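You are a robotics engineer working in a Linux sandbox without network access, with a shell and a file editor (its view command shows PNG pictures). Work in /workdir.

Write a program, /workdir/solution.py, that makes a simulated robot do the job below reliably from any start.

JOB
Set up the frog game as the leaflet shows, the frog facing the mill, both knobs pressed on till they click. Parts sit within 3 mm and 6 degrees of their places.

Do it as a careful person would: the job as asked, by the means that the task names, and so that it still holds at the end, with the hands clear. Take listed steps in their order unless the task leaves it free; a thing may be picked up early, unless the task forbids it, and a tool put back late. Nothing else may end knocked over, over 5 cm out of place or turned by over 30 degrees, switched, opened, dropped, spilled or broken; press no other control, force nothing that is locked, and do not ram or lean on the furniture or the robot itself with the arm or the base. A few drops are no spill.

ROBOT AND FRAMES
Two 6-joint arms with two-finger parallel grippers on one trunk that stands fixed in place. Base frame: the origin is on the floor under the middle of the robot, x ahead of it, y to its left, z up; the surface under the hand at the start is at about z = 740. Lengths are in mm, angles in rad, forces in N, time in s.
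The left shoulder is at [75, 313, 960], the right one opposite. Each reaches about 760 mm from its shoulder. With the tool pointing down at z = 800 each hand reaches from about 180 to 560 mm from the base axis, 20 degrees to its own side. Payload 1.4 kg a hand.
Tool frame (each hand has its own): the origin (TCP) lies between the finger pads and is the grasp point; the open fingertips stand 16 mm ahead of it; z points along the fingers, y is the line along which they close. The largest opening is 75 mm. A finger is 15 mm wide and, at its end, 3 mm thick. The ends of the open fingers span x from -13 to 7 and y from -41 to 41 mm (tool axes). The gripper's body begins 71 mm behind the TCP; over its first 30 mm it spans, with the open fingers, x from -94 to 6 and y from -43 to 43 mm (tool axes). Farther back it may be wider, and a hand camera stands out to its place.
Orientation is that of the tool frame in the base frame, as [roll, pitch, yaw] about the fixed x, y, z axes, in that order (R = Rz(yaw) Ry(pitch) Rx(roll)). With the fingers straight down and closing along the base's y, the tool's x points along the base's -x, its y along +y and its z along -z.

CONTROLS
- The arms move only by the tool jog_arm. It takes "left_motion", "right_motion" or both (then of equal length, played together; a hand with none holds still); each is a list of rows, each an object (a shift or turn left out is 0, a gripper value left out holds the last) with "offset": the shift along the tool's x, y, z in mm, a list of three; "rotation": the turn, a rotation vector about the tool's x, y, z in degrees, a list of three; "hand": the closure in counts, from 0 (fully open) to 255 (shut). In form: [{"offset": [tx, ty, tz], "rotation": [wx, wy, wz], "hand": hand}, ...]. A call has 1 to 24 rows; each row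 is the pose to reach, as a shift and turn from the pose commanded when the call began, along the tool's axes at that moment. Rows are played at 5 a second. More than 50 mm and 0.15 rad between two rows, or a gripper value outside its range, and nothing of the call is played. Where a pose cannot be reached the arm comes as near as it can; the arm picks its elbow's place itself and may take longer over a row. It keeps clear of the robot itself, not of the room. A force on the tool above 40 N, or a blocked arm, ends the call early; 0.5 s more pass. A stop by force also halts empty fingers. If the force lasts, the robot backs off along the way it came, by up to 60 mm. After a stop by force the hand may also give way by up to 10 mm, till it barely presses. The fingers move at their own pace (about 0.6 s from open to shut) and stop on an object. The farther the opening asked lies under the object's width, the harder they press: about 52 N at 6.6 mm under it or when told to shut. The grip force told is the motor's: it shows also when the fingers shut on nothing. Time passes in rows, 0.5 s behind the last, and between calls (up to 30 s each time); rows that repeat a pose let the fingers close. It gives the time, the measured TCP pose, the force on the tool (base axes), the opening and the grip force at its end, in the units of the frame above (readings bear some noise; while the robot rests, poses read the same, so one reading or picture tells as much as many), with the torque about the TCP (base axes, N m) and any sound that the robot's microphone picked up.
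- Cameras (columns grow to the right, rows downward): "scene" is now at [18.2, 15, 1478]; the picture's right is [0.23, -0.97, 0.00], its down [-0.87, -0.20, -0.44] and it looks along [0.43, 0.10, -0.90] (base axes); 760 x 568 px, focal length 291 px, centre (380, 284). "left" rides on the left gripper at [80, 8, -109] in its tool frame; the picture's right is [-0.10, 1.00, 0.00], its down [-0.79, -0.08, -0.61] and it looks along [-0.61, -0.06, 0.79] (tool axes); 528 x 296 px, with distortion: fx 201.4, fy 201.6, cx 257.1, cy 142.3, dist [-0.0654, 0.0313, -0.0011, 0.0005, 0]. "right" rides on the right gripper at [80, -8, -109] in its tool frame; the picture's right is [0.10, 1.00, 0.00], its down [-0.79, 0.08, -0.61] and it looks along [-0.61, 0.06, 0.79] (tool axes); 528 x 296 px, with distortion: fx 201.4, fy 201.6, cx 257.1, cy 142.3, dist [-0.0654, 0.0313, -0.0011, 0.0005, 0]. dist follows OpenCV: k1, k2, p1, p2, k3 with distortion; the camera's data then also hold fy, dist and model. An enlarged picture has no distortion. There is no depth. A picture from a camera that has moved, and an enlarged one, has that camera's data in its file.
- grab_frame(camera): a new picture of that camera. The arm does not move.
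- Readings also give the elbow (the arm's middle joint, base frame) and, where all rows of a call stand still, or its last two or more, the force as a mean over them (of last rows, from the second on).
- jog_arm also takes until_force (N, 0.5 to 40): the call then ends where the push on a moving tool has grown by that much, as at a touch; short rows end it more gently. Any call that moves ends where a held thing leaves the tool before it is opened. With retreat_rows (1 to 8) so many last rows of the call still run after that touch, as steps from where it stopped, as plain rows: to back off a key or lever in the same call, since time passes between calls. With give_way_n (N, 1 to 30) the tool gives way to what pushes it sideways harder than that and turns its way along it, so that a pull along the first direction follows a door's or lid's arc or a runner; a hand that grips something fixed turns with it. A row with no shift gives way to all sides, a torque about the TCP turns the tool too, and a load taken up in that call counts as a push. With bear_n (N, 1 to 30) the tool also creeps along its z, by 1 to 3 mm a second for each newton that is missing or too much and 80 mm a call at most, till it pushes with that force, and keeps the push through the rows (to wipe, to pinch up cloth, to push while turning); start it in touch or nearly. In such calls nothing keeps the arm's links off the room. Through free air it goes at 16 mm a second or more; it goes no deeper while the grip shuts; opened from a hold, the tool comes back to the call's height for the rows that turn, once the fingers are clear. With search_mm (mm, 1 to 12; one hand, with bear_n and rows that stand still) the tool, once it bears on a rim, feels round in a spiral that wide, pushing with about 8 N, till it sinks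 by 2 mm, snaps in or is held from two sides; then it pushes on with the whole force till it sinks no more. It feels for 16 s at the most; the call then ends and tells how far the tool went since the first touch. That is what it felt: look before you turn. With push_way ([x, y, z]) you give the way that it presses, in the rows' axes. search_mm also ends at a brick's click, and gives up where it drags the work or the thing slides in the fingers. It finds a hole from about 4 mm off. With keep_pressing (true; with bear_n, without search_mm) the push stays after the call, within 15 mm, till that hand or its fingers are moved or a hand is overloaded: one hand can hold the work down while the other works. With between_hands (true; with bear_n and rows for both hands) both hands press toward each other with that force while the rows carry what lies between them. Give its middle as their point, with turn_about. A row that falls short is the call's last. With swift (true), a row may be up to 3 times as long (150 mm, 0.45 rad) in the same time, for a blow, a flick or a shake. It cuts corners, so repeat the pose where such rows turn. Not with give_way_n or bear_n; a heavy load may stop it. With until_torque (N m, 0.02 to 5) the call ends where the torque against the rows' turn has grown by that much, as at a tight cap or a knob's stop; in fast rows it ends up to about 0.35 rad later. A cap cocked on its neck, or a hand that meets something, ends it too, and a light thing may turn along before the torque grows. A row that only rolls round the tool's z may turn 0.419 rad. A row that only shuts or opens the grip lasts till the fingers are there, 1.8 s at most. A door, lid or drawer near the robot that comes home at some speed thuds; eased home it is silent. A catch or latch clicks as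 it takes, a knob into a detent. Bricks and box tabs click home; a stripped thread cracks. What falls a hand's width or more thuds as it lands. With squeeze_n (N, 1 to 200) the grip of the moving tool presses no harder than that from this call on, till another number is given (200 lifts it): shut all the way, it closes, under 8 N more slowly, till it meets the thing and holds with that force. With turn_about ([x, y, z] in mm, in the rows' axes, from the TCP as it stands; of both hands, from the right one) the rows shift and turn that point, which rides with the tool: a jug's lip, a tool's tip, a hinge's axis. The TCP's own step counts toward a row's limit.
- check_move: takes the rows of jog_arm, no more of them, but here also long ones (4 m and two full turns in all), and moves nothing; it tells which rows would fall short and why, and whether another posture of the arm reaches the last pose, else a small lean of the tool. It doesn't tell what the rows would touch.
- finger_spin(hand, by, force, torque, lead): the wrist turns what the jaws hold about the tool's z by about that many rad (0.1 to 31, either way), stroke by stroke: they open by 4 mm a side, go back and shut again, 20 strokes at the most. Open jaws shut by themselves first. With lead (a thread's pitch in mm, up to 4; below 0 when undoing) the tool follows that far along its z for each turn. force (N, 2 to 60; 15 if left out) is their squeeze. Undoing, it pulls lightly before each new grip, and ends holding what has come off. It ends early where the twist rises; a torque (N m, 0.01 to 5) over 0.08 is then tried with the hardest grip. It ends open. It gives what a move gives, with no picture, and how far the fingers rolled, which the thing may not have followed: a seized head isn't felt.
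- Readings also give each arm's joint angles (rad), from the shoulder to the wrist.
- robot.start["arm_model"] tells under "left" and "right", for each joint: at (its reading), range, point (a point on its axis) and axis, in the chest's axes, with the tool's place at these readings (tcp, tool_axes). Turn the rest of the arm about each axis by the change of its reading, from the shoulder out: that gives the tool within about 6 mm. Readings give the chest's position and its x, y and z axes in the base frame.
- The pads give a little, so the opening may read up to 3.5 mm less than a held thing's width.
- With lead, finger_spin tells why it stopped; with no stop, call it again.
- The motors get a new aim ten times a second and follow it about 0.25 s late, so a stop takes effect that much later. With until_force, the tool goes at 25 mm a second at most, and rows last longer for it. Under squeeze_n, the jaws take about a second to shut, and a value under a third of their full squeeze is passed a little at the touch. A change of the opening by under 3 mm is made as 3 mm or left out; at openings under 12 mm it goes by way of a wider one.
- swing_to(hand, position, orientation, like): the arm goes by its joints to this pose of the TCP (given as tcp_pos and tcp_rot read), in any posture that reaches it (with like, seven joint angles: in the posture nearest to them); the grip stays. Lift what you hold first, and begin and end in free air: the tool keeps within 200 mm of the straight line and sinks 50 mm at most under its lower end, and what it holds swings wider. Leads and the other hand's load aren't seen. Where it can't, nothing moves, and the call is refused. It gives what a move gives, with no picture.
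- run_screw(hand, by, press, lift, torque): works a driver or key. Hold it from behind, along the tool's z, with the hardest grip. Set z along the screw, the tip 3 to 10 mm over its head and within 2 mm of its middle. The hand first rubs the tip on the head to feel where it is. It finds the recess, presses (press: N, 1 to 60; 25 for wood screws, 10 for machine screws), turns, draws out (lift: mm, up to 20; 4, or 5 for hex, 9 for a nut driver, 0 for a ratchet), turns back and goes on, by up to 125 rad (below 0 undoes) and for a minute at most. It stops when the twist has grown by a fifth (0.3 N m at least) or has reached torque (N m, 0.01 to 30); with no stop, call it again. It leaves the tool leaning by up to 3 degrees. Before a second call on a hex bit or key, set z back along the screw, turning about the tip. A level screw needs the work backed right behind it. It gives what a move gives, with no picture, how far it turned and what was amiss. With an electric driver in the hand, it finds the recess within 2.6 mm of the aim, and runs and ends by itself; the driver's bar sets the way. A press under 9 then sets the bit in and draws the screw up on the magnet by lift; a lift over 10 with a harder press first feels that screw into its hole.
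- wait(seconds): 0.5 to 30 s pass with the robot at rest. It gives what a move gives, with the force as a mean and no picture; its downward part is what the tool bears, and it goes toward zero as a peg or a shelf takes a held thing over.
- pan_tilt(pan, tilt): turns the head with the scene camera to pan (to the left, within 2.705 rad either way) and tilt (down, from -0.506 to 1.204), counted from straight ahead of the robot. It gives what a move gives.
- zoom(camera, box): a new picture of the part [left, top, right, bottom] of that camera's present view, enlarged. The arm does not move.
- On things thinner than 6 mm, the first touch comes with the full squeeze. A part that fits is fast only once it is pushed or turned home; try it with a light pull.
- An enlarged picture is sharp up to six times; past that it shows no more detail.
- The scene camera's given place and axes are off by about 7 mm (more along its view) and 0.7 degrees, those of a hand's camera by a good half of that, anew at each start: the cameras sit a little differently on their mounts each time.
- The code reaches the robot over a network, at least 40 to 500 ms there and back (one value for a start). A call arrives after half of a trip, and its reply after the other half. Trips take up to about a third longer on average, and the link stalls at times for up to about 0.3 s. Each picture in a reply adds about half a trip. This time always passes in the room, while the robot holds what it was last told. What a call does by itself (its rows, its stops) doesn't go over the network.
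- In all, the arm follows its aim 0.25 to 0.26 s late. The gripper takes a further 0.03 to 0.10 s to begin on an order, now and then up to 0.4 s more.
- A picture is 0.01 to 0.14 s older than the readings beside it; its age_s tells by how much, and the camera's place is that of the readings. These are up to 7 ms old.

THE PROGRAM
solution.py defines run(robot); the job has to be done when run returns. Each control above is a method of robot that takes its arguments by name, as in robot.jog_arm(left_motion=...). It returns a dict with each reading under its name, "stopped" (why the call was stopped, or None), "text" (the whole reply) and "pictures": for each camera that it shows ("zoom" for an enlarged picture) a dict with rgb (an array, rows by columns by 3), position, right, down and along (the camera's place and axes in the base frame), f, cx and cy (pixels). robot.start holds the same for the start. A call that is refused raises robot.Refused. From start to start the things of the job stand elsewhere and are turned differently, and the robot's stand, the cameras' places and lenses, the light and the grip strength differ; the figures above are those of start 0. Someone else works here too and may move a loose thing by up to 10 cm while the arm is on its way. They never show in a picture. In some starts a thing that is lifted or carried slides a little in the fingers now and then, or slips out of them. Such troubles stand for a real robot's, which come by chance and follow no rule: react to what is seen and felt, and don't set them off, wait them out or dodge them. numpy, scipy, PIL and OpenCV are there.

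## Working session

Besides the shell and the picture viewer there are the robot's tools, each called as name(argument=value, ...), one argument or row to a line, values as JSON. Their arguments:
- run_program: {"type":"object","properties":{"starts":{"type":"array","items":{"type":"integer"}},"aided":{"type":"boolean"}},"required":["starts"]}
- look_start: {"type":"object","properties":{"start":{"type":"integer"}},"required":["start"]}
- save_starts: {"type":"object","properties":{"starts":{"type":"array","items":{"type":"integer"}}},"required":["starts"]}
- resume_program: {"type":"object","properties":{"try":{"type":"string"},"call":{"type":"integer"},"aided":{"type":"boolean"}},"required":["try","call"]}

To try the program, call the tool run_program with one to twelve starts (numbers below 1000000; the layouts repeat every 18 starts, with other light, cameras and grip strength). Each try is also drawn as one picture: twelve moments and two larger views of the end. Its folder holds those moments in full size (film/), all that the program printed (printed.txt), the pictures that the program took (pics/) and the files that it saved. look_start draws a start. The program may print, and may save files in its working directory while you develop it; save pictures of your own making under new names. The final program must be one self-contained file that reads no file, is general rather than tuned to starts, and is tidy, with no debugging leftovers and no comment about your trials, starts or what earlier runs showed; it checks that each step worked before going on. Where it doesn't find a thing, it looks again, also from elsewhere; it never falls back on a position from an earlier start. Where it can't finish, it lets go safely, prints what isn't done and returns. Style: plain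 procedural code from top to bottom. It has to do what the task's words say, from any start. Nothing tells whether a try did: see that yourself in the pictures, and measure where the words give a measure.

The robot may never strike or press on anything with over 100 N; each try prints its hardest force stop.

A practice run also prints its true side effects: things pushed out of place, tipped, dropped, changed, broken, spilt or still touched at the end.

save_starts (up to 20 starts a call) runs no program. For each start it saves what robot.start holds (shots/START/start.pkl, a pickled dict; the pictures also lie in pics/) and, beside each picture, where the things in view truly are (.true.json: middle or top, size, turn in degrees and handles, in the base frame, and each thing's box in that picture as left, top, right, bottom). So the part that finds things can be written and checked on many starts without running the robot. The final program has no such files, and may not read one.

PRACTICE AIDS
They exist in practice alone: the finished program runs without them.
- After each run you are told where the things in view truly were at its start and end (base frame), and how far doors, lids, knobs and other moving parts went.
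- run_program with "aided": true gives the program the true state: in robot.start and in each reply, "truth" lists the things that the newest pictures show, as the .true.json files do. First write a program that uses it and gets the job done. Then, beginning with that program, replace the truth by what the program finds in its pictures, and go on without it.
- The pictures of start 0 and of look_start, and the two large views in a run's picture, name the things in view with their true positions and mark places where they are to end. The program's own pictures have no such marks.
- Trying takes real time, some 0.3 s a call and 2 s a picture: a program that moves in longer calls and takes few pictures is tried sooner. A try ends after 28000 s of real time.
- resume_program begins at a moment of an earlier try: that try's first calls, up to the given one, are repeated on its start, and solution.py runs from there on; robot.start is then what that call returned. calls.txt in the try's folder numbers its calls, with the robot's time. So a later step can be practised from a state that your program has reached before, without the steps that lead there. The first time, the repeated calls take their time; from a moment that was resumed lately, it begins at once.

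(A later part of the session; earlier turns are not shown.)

```bash
cd /workdir; wc -l src/*.py; ls dev
```

```text
   168 src/a_geo.py
   140 src/b_parts.py
   219 src/c_vis.py
   125 src/d_kin.py
   143 src/e_arm.py
   398 src/f_see.py
   327 src/g_plan.py
   133 src/h_board.py
   372 src/i_handle.py
   128 src/y_dev.py
    94 src/z_run.py
  2247 total
b0.py
build.sh
cal.pkl
cal1.py
e1.py
e2.py
e3.py
ed.py
errs.pkl
f2.py
g0.py
g1.py
g2.py
g3.py
g4.py
g5.py
j0.py
j1.py
k0.py
k1.py
keep_solution.py
kin.py
kn.py
l0.py
lg.sh
lib.py
looks.py
m.png
mont.py
mv0.py
o1.txt
o2.txt
old_kin.py
p0.py
p1.py
p2.py
q0.py
r1.py
r2.py
r3.py
r4.py
rp.py
sf.py
slips.py
st.sh
sum.py
t0.py
v0.py
v1.py
zp.py
```

```bash
cd /workdir; cat src/a_geo.py src/b_parts.py src/d_kin.py
```

```text
import cv2
import numpy as np
from scipy.spatial import ConvexHull
from scipy.spatial.transform import Rotation

# ---------------------------------------------------------------- poses (4 x 4, mm)

X, Y, Z = np.eye(3)
ORIGIN = np.zeros(3)


def pose(position=(0, 0, 0), rotation=None):
    result = np.eye(4)
    result[:3, 3] = position
    if rotation is not None:
        result[:3, :3] = rotation
    return result


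def turn(vector):
    return cv2.Rodrigues(np.array(vector, float))[0]


def turn_vector(rotation):
    return Rotation.from_matrix(rotation[:3, :3]).as_rotvec()


def rot_x(angle):
    return turn((angle, 0, 0))


def rot_y(angle):
    return turn((0, angle, 0))


def rot_z(angle):
    return turn((0, 0, angle))


def rotation_onto(start, end):
    return Rotation.align_vectors([end], [start])[0].as_matrix()


def inverse(frame):
    return pose(-frame[:3, :3].T @ frame[:3, 3], frame[:3, :3].T)


def apply(frame, points):
    return np.asarray(points, float) @ frame[:3, :3].T + frame[:3, 3]


def motion(twist, pivot):
    """The rigid motion that turns by twist[3:] about the pivot and shifts by twist[:3]."""
    rotation = turn(twist[3:])
    return pose(pivot + np.asarray(twist[:3]) - rotation @ pivot, rotation)


def shifted(frame, shift):
    return pose(shift) @ frame


def unit(vector):
    return vector / (np.linalg.norm(vector, axis=-1, keepdims=True) + 1e-12)


def heading(frame):
    return np.arctan2(frame[1, 0], frame[0, 0])


def wrapped(angle, period=2 * np.pi):
    return (angle + period / 2) % period - period / 2


# ---------------------------------------------------------------- solids: unions of convex pieces

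def box(xs, ys, zs):
    return np.array([(x, y, z) for x in xs for y in ys for z in zs], float)


def prism(outline, axis, ends):
    """A convex outline drawn out along the axis (0, 1 or 2)."""
    return np.vstack([np.insert(np.array(outline, float), axis, end, axis=1) for end in ends])


def lathe(profile, axis=2, sides=24):
    """A convex body of revolution from (radius, height) pairs."""
    angles = (np.arange(sides) + 0.5) * 2 * np.pi / sides
    ring = np.c_[np.cos(angles), np.sin(angles)]
    return np.vstack([prism(ring * radius, axis, [height]) for radius, height in profile])


def ellipsoid(centre, radii, pitch=0.0, sides=14):
    latitudes = np.linspace(-1.35, 1.35, sides // 2)
    ball = lathe(np.c_[np.cos(latitudes), np.sin(latitudes)], sides=sides) * (1 + 3 / sides ** 2)
    return apply(pose(centre, rot_y(pitch)), ball * radii)


def mirrored(piece, axis=1):
    return [piece, piece * np.where(np.arange(3) == axis, -1, 1)]


def face_planes(hull):
    _, first = np.unique(np.round(hull.equations * [50, 50, 50, 5]) + 0.0, axis=0, return_index=True)
    return hull.equations[first]


def depth_in(shape, points):
    """How far each point lies inside the solid; below zero, about how far outside."""
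    planes = shape["planes"]
    outside = np.maximum.reduceat(points @ planes[:, :3].T + planes[:, 3], shape["starts"], axis=1)
    return -outside.min(axis=1)


def solid(pieces, spacing=2.0, colour="dark", smooth=False):
    """Planes for hiding and touching, edge samples for fitting, and skin samples for colour and clearance."""
    hulls = [ConvexHull(piece) for piece in pieces]
    planes = [face_planes(hull) for hull in hulls]
    corners = np.vstack([hull.points[hull.vertices] for hull in hulls])
    shape = {"planes": np.vstack(planes), "starts": np.cumsum([0] + [len(p) for p in planes[:-1]]),
             "pieces": [hull.points[hull.vertices] for hull in hulls], "corners": corners,
             "middle": (corners.min(0) + corners.max(0)) / 2, "colour": colour, "smooth": smooth}
    shape["half"] = np.ptp(corners, axis=0) / 2
    shape["radius"] = np.linalg.norm(corners - shape["middle"], axis=1).max()
    edges, skin = [], []
    dice = np.random.default_rng(0)
    for hull in hulls:
        for i, (triangle, neighbours) in enumerate(zip(hull.simplices, hull.neighbors)):
            normal, ends = hull.equations[i, :3], hull.points[triangle]
            area = np.linalg.norm(np.cross(ends[1] - ends[0], ends[2] - ends[0])) / 2
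            for weights in dice.dirichlet([1, 1, 1], int(area / (2.5 * spacing) ** 2 + dice.random())):
                skin.append(np.r_[weights @ ends, normal])
            for k, j in enumerate(neighbours):
                other = hull.equations[j, :3]
                if j > i and normal @ other < 0.9995:
                    a, b = np.delete(ends, k, axis=0)
                    count = max(1, int(round(np.linalg.norm(b - a) / spacing)))
                    edges += [np.r_[a + (b - a) * (n + 0.5) / count, unit(b - a), normal, other] for n in range(count)]
    edges, skin = np.array(edges), np.array(skin)
    point, one, two = edges[:, :3], edges[:, 6:9], edges[:, 9:]
    facing = np.sum(one * two, axis=1, keepdims=True)
    seam = np.zeros(len(edges), bool)
    for a, b in ((one, two), (two, one)):
        seam |= depth_in(shape, point + 0.2 * a + 0.1 * unit(facing * a - b)) > 0
    shape["edges"] = edges[~seam]
    shape["skin"] = skin[depth_in(shape, skin[:, :3] + 0.2 * skin[:, 3:]) < 0]
    return shape


def hidden(points, eye, bodies, shrink=0.12):
    """Which points the bodies, a list of (shape, pose), hide from the eye."""
    result = np.zeros(len(points), bool)
    rays = points - eye
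    lengths = np.sum(rays * rays, axis=1)
    for shape, frame in bodies:
        middle = apply(frame, shape["middle"]) - eye
        nearest = np.clip(rays @ middle / lengths, 0, 1)[:, None] * rays
        near = np.flatnonzero(~result & (np.linalg.norm(nearest - middle, axis=1) < shape["radius"] + 3))
        if len(near):
            planes = shape["planes"]
            room = -(planes[:, :3] @ apply(inverse(frame), eye) + planes[:, 3] + shrink)
            rate = rays[near] @ frame[:3, :3] @ planes[:, :3].T
            rate[np.abs(rate) < 1e-9] = 1e-9
            crossing = room / rate
            enter = np.maximum.reduceat(np.where(rate < 0, crossing, 0), shape["starts"], axis=1)
            leave = np.minimum.reduceat(np.where(rate > 0, crossing, 1), shape["starts"], axis=1)
            result[near] = (np.maximum(enter, 0) < np.minimum(leave, 1)).any(axis=1)
    return result


# ---------------------------------------------------------------- the game's parts

TABLE = 740.0
BOARD_HEIGHT = 34.0
BOARD_HALF = (122.0, 162.0)
POST_X, POST_Y, FROG_X, MILL_X, HOLE_X, HOLE_Y = 102.0, 142.0, 44.0, -58.0, -40.0, 86.0
TALL, SHORT, POST_DEPTH = 100.0, 58.0, 16.0
SLOTS, SLOT_FLOOR = (-50.0, 0.0, 50.0), 5.0  # of the rack that the panels stand in


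def board_shape():
    """The board, its origin in the middle of its top, x toward its back. Its edges are the rims of that top."""
    shape = solid([box((-BOARD_HALF[0], BOARD_HALF[0]), (-BOARD_HALF[1], BOARD_HALF[1]), (-BOARD_HEIGHT, 0))], 6)
    square = np.array([(1, 1), (-1, 1), (-1, -1), (1, -1)])
    angles = np.arange(24) * np.pi / 12
    rims = [(square * BOARD_HALF)[::-1], square * (26.7, 22.7) + (FROG_X, 0), square * (22.7, 32.7) + (MILL_X, 0)]
    rims += [square * 12.6 + corner * (POST_X, POST_Y) for corner in square]
    rims += [square * (9.7, 6.7) + (HOLE_X, y + leg) for y in (-HOLE_Y, HOLE_Y) for leg in (-26, 26)]
    rims += [np.c_[np.cos(angles), np.sin(angles)] * radius + (x, y)
             for x, radius in ((45, 19.2), (HOLE_X, 17.2)) for y in (-HOLE_Y, HOLE_Y)]
    edges = []
    for rim in rims:
        for a, b in zip(rim, np.roll(rim, -1, axis=0)):
            length, along = np.linalg.norm(b - a), unit(b - a)
            count = max(1, int(length / (6 if length > 100 else 2.5)))
            edges += [np.r_[a + (b - a) * (n + 0.5) / count, 0, along, 0, Z, -along[1], along[0], 0] for n in range(count)]
    shape.update(edges=np.array(edges), colour="pale", holes={"pieces": [prism(rim, 2, [0]) for rim in rims[1:]]})
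    return shape


def resting_poses(shapes, twins, weight_at):
    """The poses in which a part can rest on the level z = 0, the upright one first."""
    hull = ConvexHull(np.vstack([shape["corners"] for shape in shapes]))
    rests = [pose((0, 0, -hull.min_bound[2]))]
    for plane in face_planes(hull):
        if not any(rest[2, :3] @ twin[:3, :3] @ plane[:3] < -0.95 for rest in rests for twin in twins):
            rest = pose((0, 0, -plane[3]), rotation_onto(plane[:3], -Z))
            corners, weight = apply(rest, hull.points), apply(rest, weight_at)
            stand = ConvexHull(corners[corners[:, 2] < 0.5, :2], qhull_options="QJ").equations
            if (stand[:, :2] @ weight[:2] + stand[:, 2]).max() < -0.1 * weight[2]:
                rests.append(rest)
    return rests


def kind_of(shapes, places, grips, turns=1, foot=None, hull=None, twins=None):
    """A kind of part.

    places: where its origin belongs, in the board's frame. grips: (point, closing line, width, dislike).
    turns or twins: the turns that leave it unchanged. foot: half the size of all that goes into the board,
    and the size of one leg of it.
    """
    twins = twins or [pose(rotation=rot_z(2 * np.pi * k / turns)) for k in range(turns)]
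    hull = hull or shapes[0]
    return {"shapes": shapes, "hull": hull, "colour": shapes[0]["colour"], "twins": twins, "foot": foot,
            "places": [pose(place) for place in places], "grips": grips,
            "points": np.vstack([hull["edges"][:, :3], hull["skin"][:, :3]]),
            "rests": resting_poses(shapes, twins, hull["skin"][:, :3].mean(axis=0))}


def frog_kind():
    ring = lathe([(3.7, 0)], sides=8)
    hip, knee, ankle = ring + (-10.3, 14.3, 32), ring + (-15.4, 17.9, 21), ring + (-17.5, 16.9, 11)
    trunk = [ellipsoid((2.8, 0, 27.4), (24.7, 19.8, 16.7), 0.37, 16), ellipsoid((-11.9, 0, 53), (14.7, 18.9, 6.5), 0.54, 16),
             ellipsoid((-17.7, 0, 35.4), (17.6, 19.2, 4.7), 0.06, 16)]
    pairs = [ellipsoid((-8.2, 11.1, 58.5), (5.5, 5.5, 5.5), sides=10), ellipsoid((13.7, 16.5, 18.5), (13.2, 6.4, 9.2), sides=12),
             ellipsoid((-20.9, 16.2, 12.7), (5.9, 5.6, 2.7), sides=10), np.vstack([hip, knee]), np.vstack([knee, ankle])]
    base = box((-26, 26), (-22, 22), (0, 11))
    shapes = [solid(trunk + [piece for pair in pairs for piece in mirrored(pair)], 2, "green", True), solid([base], 1.5),
              solid([ellipsoid((-15.9, 0, 43.6), (11, 15.4, 8.3), sides=12)], 2, "red", True)]
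    outline = [(26, 11), (26, 34), (-6, 65), (-25, 62), (-35, 35), (-26, 11)]
    grips = [((0, 0, 31), Y, 39, 0), ((-8, 0, 38), Y, 39, 0.6), ((-12, 0, 50), Y, 38, 3), ((0, 0, 8), X, 52, 5)]
    return kind_of(shapes, [(FROG_X, 0, -9)], grips, foot=((26, 22), (52, 44)), hull=solid([base, prism(outline, 1, (-20, 20))], 3))


def mill_kind():
    stem = prism([(-10.9, 12), (10.9, 12), (9.5, 31), (-9.5, 31)], 1, (24, 30))
    prong = prism([(3.7, 31), (9.5, 31), (8.4, 46), (6.1, 46), (3.7, 41.6)], 1, (24, 30))
    pieces = [box((-22, 22), (-32, 32), (0, 12))] + mirrored(stem) + [p for half in mirrored(prong, 0) for p in mirrored(half)]
    shapes = [solid(pieces, 1.5, "red"), solid([box((-15, 15), (-21, 21), (12, 12.2))], 1.5)]
    grips = [((0, 0, 28), Y, 60, 0), ((0, 0, 36), Y, 60, 0.4), ((0, 27, 30), Y, 6, 1.5), ((0, 27, 32), X, 19, 2.5),
             ((0, 0, 13), X, 44, 2)]
    return kind_of(shapes, [(MILL_X, 0, -9)], grips, 2, ((22, 32), (44, 64)))


def wheel_kind():
    plates = [box((-17.2, 17.2), (-21, 21), (-1.7, 1.7)) @ rot_y(angle) for angle in (np.pi / 4, -np.pi / 4)]
    axle = lathe([(2.5, -33), (2.5, 33)], 1, 12)
    twins = [pose(rotation=rot_z(flip) @ rot_y(k * np.pi / 2)) for flip in (0, np.pi) for k in range(4)]
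    grips = [((0, 0, 6), X, 27, 0), ((0, 0, 8), Y, 42, 3)]
    return kind_of([solid(plates, 1.5, "yellow"), solid([axle], 1.5, "dark", True)], [(MILL_X, 0, 24.5)], grips, twins=twins,
                   hull=solid([box((-13.4, 13.4), (-21, 21), (-13.4, 13.4)), axle], 2))


def bridge_kind():
    angles = np.linspace(0, np.pi, 17)
    arch = [prism([(r * np.cos(a), 22 + r * np.sin(a)) for r in (20, 32) for a in ends], 0, (-9, 9))
            for ends in zip(angles, angles[1:])]
    grips = [((0, 0, 47), X, 18, 0), ((0, 15, 43), X, 18, 0.4), ((0, 0, 24), Y, 64, 2), ((0, 26, 21), Y, 12, 3),
             ((0, 0, 31), Y, 64, 5)]
    return kind_of([solid(arch + mirrored(box((-9, 9), (20, 32), (0, 22))), 2, "blue")],
                   [(HOLE_X, y, -9) for y in (HOLE_Y, -HOLE_Y)], grips, 2, ((9, 32), (18, 12)))


def post_kind(height, x):
    bar = np.vstack([box((3.5, 12), (3.5, 12), (0, height - 2.2)), box((4.9, 12), (4.9, 12), [height])])
    core = box((-6.1, 6.1), (-6.1, 6.1), (0, height))
    pegs = [lathe([(4, height), (4, height + 7.5), (3.2, height + 9)], sides=16)] if x > 0 else []
    shapes = [solid([core] + [p for half in mirrored(bar, 0) for p in mirrored(half)], 2, "brown")]
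    shapes += [solid([peg], 1, "pale", True) for peg in pegs]
    grips = [((0, 0, z), Y, 24, abs(z - 42) / 60) for z in np.arange(height - 8, 30, -12.0)] + [((0, 0, height / 4), Y, 24, 2)]
    return kind_of(shapes, [(x, y, -POST_DEPTH) for y in (-POST_Y, POST_Y)], grips, 4, ((12, 12), (24, 24)),
                   solid([box((-12, 12), (-12, 12), (0, height))] + pegs, 3))


def back_panel_kind():
    """Its writing is on the side toward -x."""
    top = [(y, 94 - 16 * (y / 135) ** 2) for y in np.linspace(-135, 135, 13)]
    grips = [((0, y, z), X, 6, (y / 70) ** 2 + (75 - z) / 30) for y in (-105, -80, -55, -30, 0, 30, 55, 80, 105) for z in (72, 58)]
    return kind_of([solid([prism([(-135, 0), (135, 0)] + top, 0, (-3, 3))], 3, "green")], [(POST_X, 0, 0)], grips)


def side_panel_kind():
    outline = [(-95, 0), (95, 0), (95, 78), (77, 78), (-95, 38)]
    grips = [((x, 0, 46 + 0.23 * x), Y, 6, ((x - 10) / 60) ** 2) for x in (-60, -40, -20, 0, 20, 40)]
    return kind_of([solid([prism(outline, 1, (-3, 3))], 3, "green")], [(0, y, 0) for y in (-POST_Y, POST_Y)], grips)


def knob_kind():
    pieces = [lathe([(12, 0), (12, 12)]), lathe([(12, 12), (13.5, 18.7), (9.3, 26.5), (5, 28.5), (1, 29)])]
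    grips = [((0, 0, 18), Y, 27, 0), ((0, 0, 24), Y, 27, 2)]
    return kind_of([solid(pieces, 1.5, "red", True)], [(POST_X, y, TALL - POST_DEPTH) for y in (POST_Y, -POST_Y)], grips, 24,
                   hull=solid([lathe([(12, 0), (13.6, 19), (8, 29)], sides=12)], 3))


BOARD = board_shape()
RACK = solid([box((x - 12, x + 12), (-78, 78), (0, 27)) for x in (-60, 60)], 4)
KINDS = {"frog": frog_kind(), "mill": mill_kind(), "wheel": wheel_kind(), "bridge": bridge_kind(),
         "tall post": post_kind(TALL, POST_X), "short post": post_kind(SHORT, -POST_X),
         "back panel": back_panel_kind(), "side panel": side_panel_kind(), "knob": knob_kind()}
# ---------------------------------------------------------------- the arms' geometry

SIDES = {"left": 1.0, "right": -1.0}
OTHER = {"left": "right", "right": "left"}
UPPER_ARM, FOREARM, FOREARM_BEND = 264.0, np.hypot(245, 60), np.arctan2(60, 245)
WRIST_LINK, TOOL_LENGTH, TOOL_OFFSET = 74.0, 166.3, 44.0
JOINT_LOW = np.array([-2.58, -1.535, 0.035, -1.535, -1.535, -2.059])
JOINT_HIGH = np.array([2.58, 2.059, 3.054, 1.535, 1.535, 2.059])
LEVEL_TOOL = np.array([[0, 0, 1.0], [0, 1, 0], [-1, 0, 0]])
# An arm's errors: 6 joint offsets, the flex of 4 joints under gravity, and twists of its foot and of its camera's mount.
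ERROR_MEAN = np.r_[np.zeros(6), -0.001, -0.003, -0.004, -0.018, 0, 0, 0, 0, -0.016, 0, np.zeros(6)]
ERROR_SIZE = np.r_[0.008, 0.012, 0.016, 0.035, 0.02, 0.016, 0.0015, 0.002, 0.0025, 0.009,
                   12, 7, 4, 0.005, 0.006, 0.012, 2.5, 2.5, 2.5, 0.007, 0.007, 0.007]


def shoulder(hand):
    return np.array([60.0, 300.0 * SIDES[hand], 960.0])


def joints_for(hand, tool, offsets=0.0):
    """Joint angles for one tool pose or many, and the slack to the nearest limit of reach or joint (about mm)."""
    x, y, z = np.moveaxis(tool[..., :3, 3] - TOOL_LENGTH * tool[..., :3, 2] - TOOL_OFFSET * tool[..., :3, 0] - shoulder(hand), -1, 0)
    pan = np.arctan2(y, x)
    ahead = np.cos(pan) * tool[..., 0, 2] + np.sin(pan) * tool[..., 1, 2]
    across = np.cos(pan)[..., None] * tool[..., 1, :3] - np.sin(pan)[..., None] * tool[..., 0, :3]
    pitch = np.arctan2(-tool[..., 2, 2], ahead)
    out, up = np.hypot(x, y) - 20 - WRIST_LINK * np.cos(pitch), z + WRIST_LINK * np.sin(pitch)
    span = np.hypot(out, up)
    bend = np.arccos(np.clip((span ** 2 - UPPER_ARM ** 2 - FOREARM ** 2) / (2 * UPPER_ARM * FOREARM), -1, 1))
    lift = np.arctan2(out, up) - np.arctan2(FOREARM * np.sin(bend), UPPER_ARM + FOREARM * np.cos(bend))
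    elbow = bend + FOREARM_BEND
    joints = np.stack([pan, lift, elbow, pitch + np.pi / 2 - lift - elbow, np.arcsin(np.clip(across[..., 2], -1, 1)),
                       np.arctan2(across[..., 0], across[..., 1])], axis=-1) - offsets
    return joints, np.minimum(UPPER_ARM + FOREARM - span, 150 * np.minimum(joints - JOINT_LOW, JOINT_HIGH - joints).min(axis=-1))


def arm_chain(hand, joints):
    """The places of the shoulder, elbow, and both wrist joints, and the tool's pose."""
    pan, lift, elbow, pitch, yaw, roll = joints
    slopes = np.array([np.pi / 2, lift, lift + elbow - FOREARM_BEND, lift + elbow + pitch])
    links = np.c_[np.sin(slopes) * np.cos(pan), np.sin(slopes) * np.sin(pan), np.cos(slopes)]
    points = shoulder(hand) + np.cumsum(links * np.array([[20], [UPPER_ARM], [FOREARM], [WRIST_LINK]]), axis=0)
    axes = rot_z(pan) @ rot_y(slopes[3] - np.pi / 2) @ rot_z(yaw) @ rot_x(roll) @ LEVEL_TOOL
    return points, pose(points[3] + TOOL_LENGTH * axes[:, 2] + TOOL_OFFSET * axes[:, 0], axes)


def joint_rates(hand, joints):
    """The tool's twist for each joint's turn (6 x 6)."""
    points, tool = arm_chain(hand, joints)
    across = rot_z(joints[0])[:, 1]
    axes = np.array([Z, across, across, across, np.cross(unit(points[3] - points[2]), across), tool[:3, 2]])
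    on_axes = np.vstack([shoulder(hand), points, points[3]])
    return np.vstack([np.cross(axes, tool[:3, 3] - on_axes).T, axes.T])


def gravity_torques(hand, joints):
    """The torque (N m) that holds the arm's weight at the four joints from the shoulder to the wrist."""
    points, tool = arm_chain(hand, joints)
    middles = np.vstack([(points[:3] + points[1:]) / 2, points[3] + 45 * tool[:3, 2]])
    weights = 0.00981 * np.array([1.4, 1.0, 0.45, 1.1])
    across = np.array([-np.sin(joints[0]), np.cos(joints[0]), 0])
    axes = np.array([across, across, across, np.cross(unit(points[3] - points[2]), across)])
    levers = np.array([weights[k:] @ (middles[k:] - points[k]) for k in range(4)])
    return axes[:, 0] * levers[:, 1] - axes[:, 1] * levers[:, 0]


def joint_errors(errors, torques):
    return errors[:6] + np.r_[0, errors[6:10] * torques, 0]


def erring_tool(hand, joints, errors, torques):
    """Where the tool truly is at these joint readings, given the arm's errors."""
    return motion(errors[10:16], shoulder(hand)) @ arm_chain(hand, joints + joint_errors(errors, torques))[1]


def twist_between(start, end):
    """The twist about the start's origin that takes one pose to the other."""
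    return np.r_[end[:3, 3] - start[:3, 3], turn_vector(end[:3, :3] @ start[:3, :3].T)]


def upright_tool(position, yaw, lean):
    """The tool with its closing line level, heading along yaw, its fingers leaning forward from straight down."""
    return pose(position, rot_z(yaw) @ rot_y(-lean) @ np.diag([-1.0, 1.0, -1.0]))


def finger_shape(side, spacing):
    """A finger in the tool's axes with the jaws shut; each cut is (z, back x, inner y, outer y)."""
    cuts = [(16, -3.5, 0, 2.6), (-10, -27, 0.9, 7.4), (-36, -50, 1.8, 16.5), (-55, -90, 2.5, 23.5), (-70, -92, 3, 24)]
    slices = [box((back, 7), (side * inner, side * outer), [z]) for z, back, inner, outer in cuts]
    return solid([np.vstack(pair) for pair in zip(slices, slices[1:])], spacing)


def outer_points(shape):
    return np.vstack([shape["corners"], shape["edges"][:, :3], shape["skin"][:, :3]])


FINGERS = {side: finger_shape(side, 1.5) for side in (1, -1)}
FINGER_POINTS = {side: outer_points(finger_shape(side, 5)) for side in (1, -1)}
HAND_BODY = solid([box((-96, 8), (-45, 45), (-94, -68)), lathe([(32, -94), (32, -200)], sides=8) + (-TOOL_OFFSET, 0, 0),
                   box((-94, -70), (-16, 16), (-114, -94))], 9)
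HAND_CAMERAS = {hand: solid([box((-20, 80), (4 * side, 12 * side), (-130, -120)),
                             apply(pose((88, 8 * side, -121), rot_y(-0.66)), box((-12, 12), (-13, 13), (-12, 12)))], 5)
                for hand, side in SIDES.items()}
BODY_POINTS = {hand: np.vstack([outer_points(HAND_BODY), outer_points(HAND_CAMERAS[hand])]) for hand in SIDES}
LINKS = [solid([lathe([(radius, -30), (radius, length + 30)], sides=8)], 20)
         for radius, length in ((55, UPPER_ARM), (62, FOREARM), (42, WRIST_LINK))]
ROBOT_PLATE = (solid([box((-200, 160), (-420, 420), (TABLE, 900))], 50), np.eye(4))
LENS = np.array([80.0, 0.0, -109.0])
PAD = np.array([-2.0, 0.0, 4.0])
WIDEST = 75.0


def fingers_at(tool, opening):
    return [(shape, tool @ pose((0, side * opening / 2, 0))) for side, shape in FINGERS.items()]


def hand_points(hand, opening):
    return np.vstack([BODY_POINTS[hand]] + [points + side * opening / 2 * Y for side, points in FINGER_POINTS.items()])


def links_at(hand, joints):
    points = arm_chain(hand, joints)[0]
    across = rot_z(joints[0])[:, 1]
    return [(link, pose(a, np.column_stack([np.cross(across, unit(b - a)), across, unit(b - a)])))
            for link, a, b in zip(LINKS, points, points[1:])]
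```

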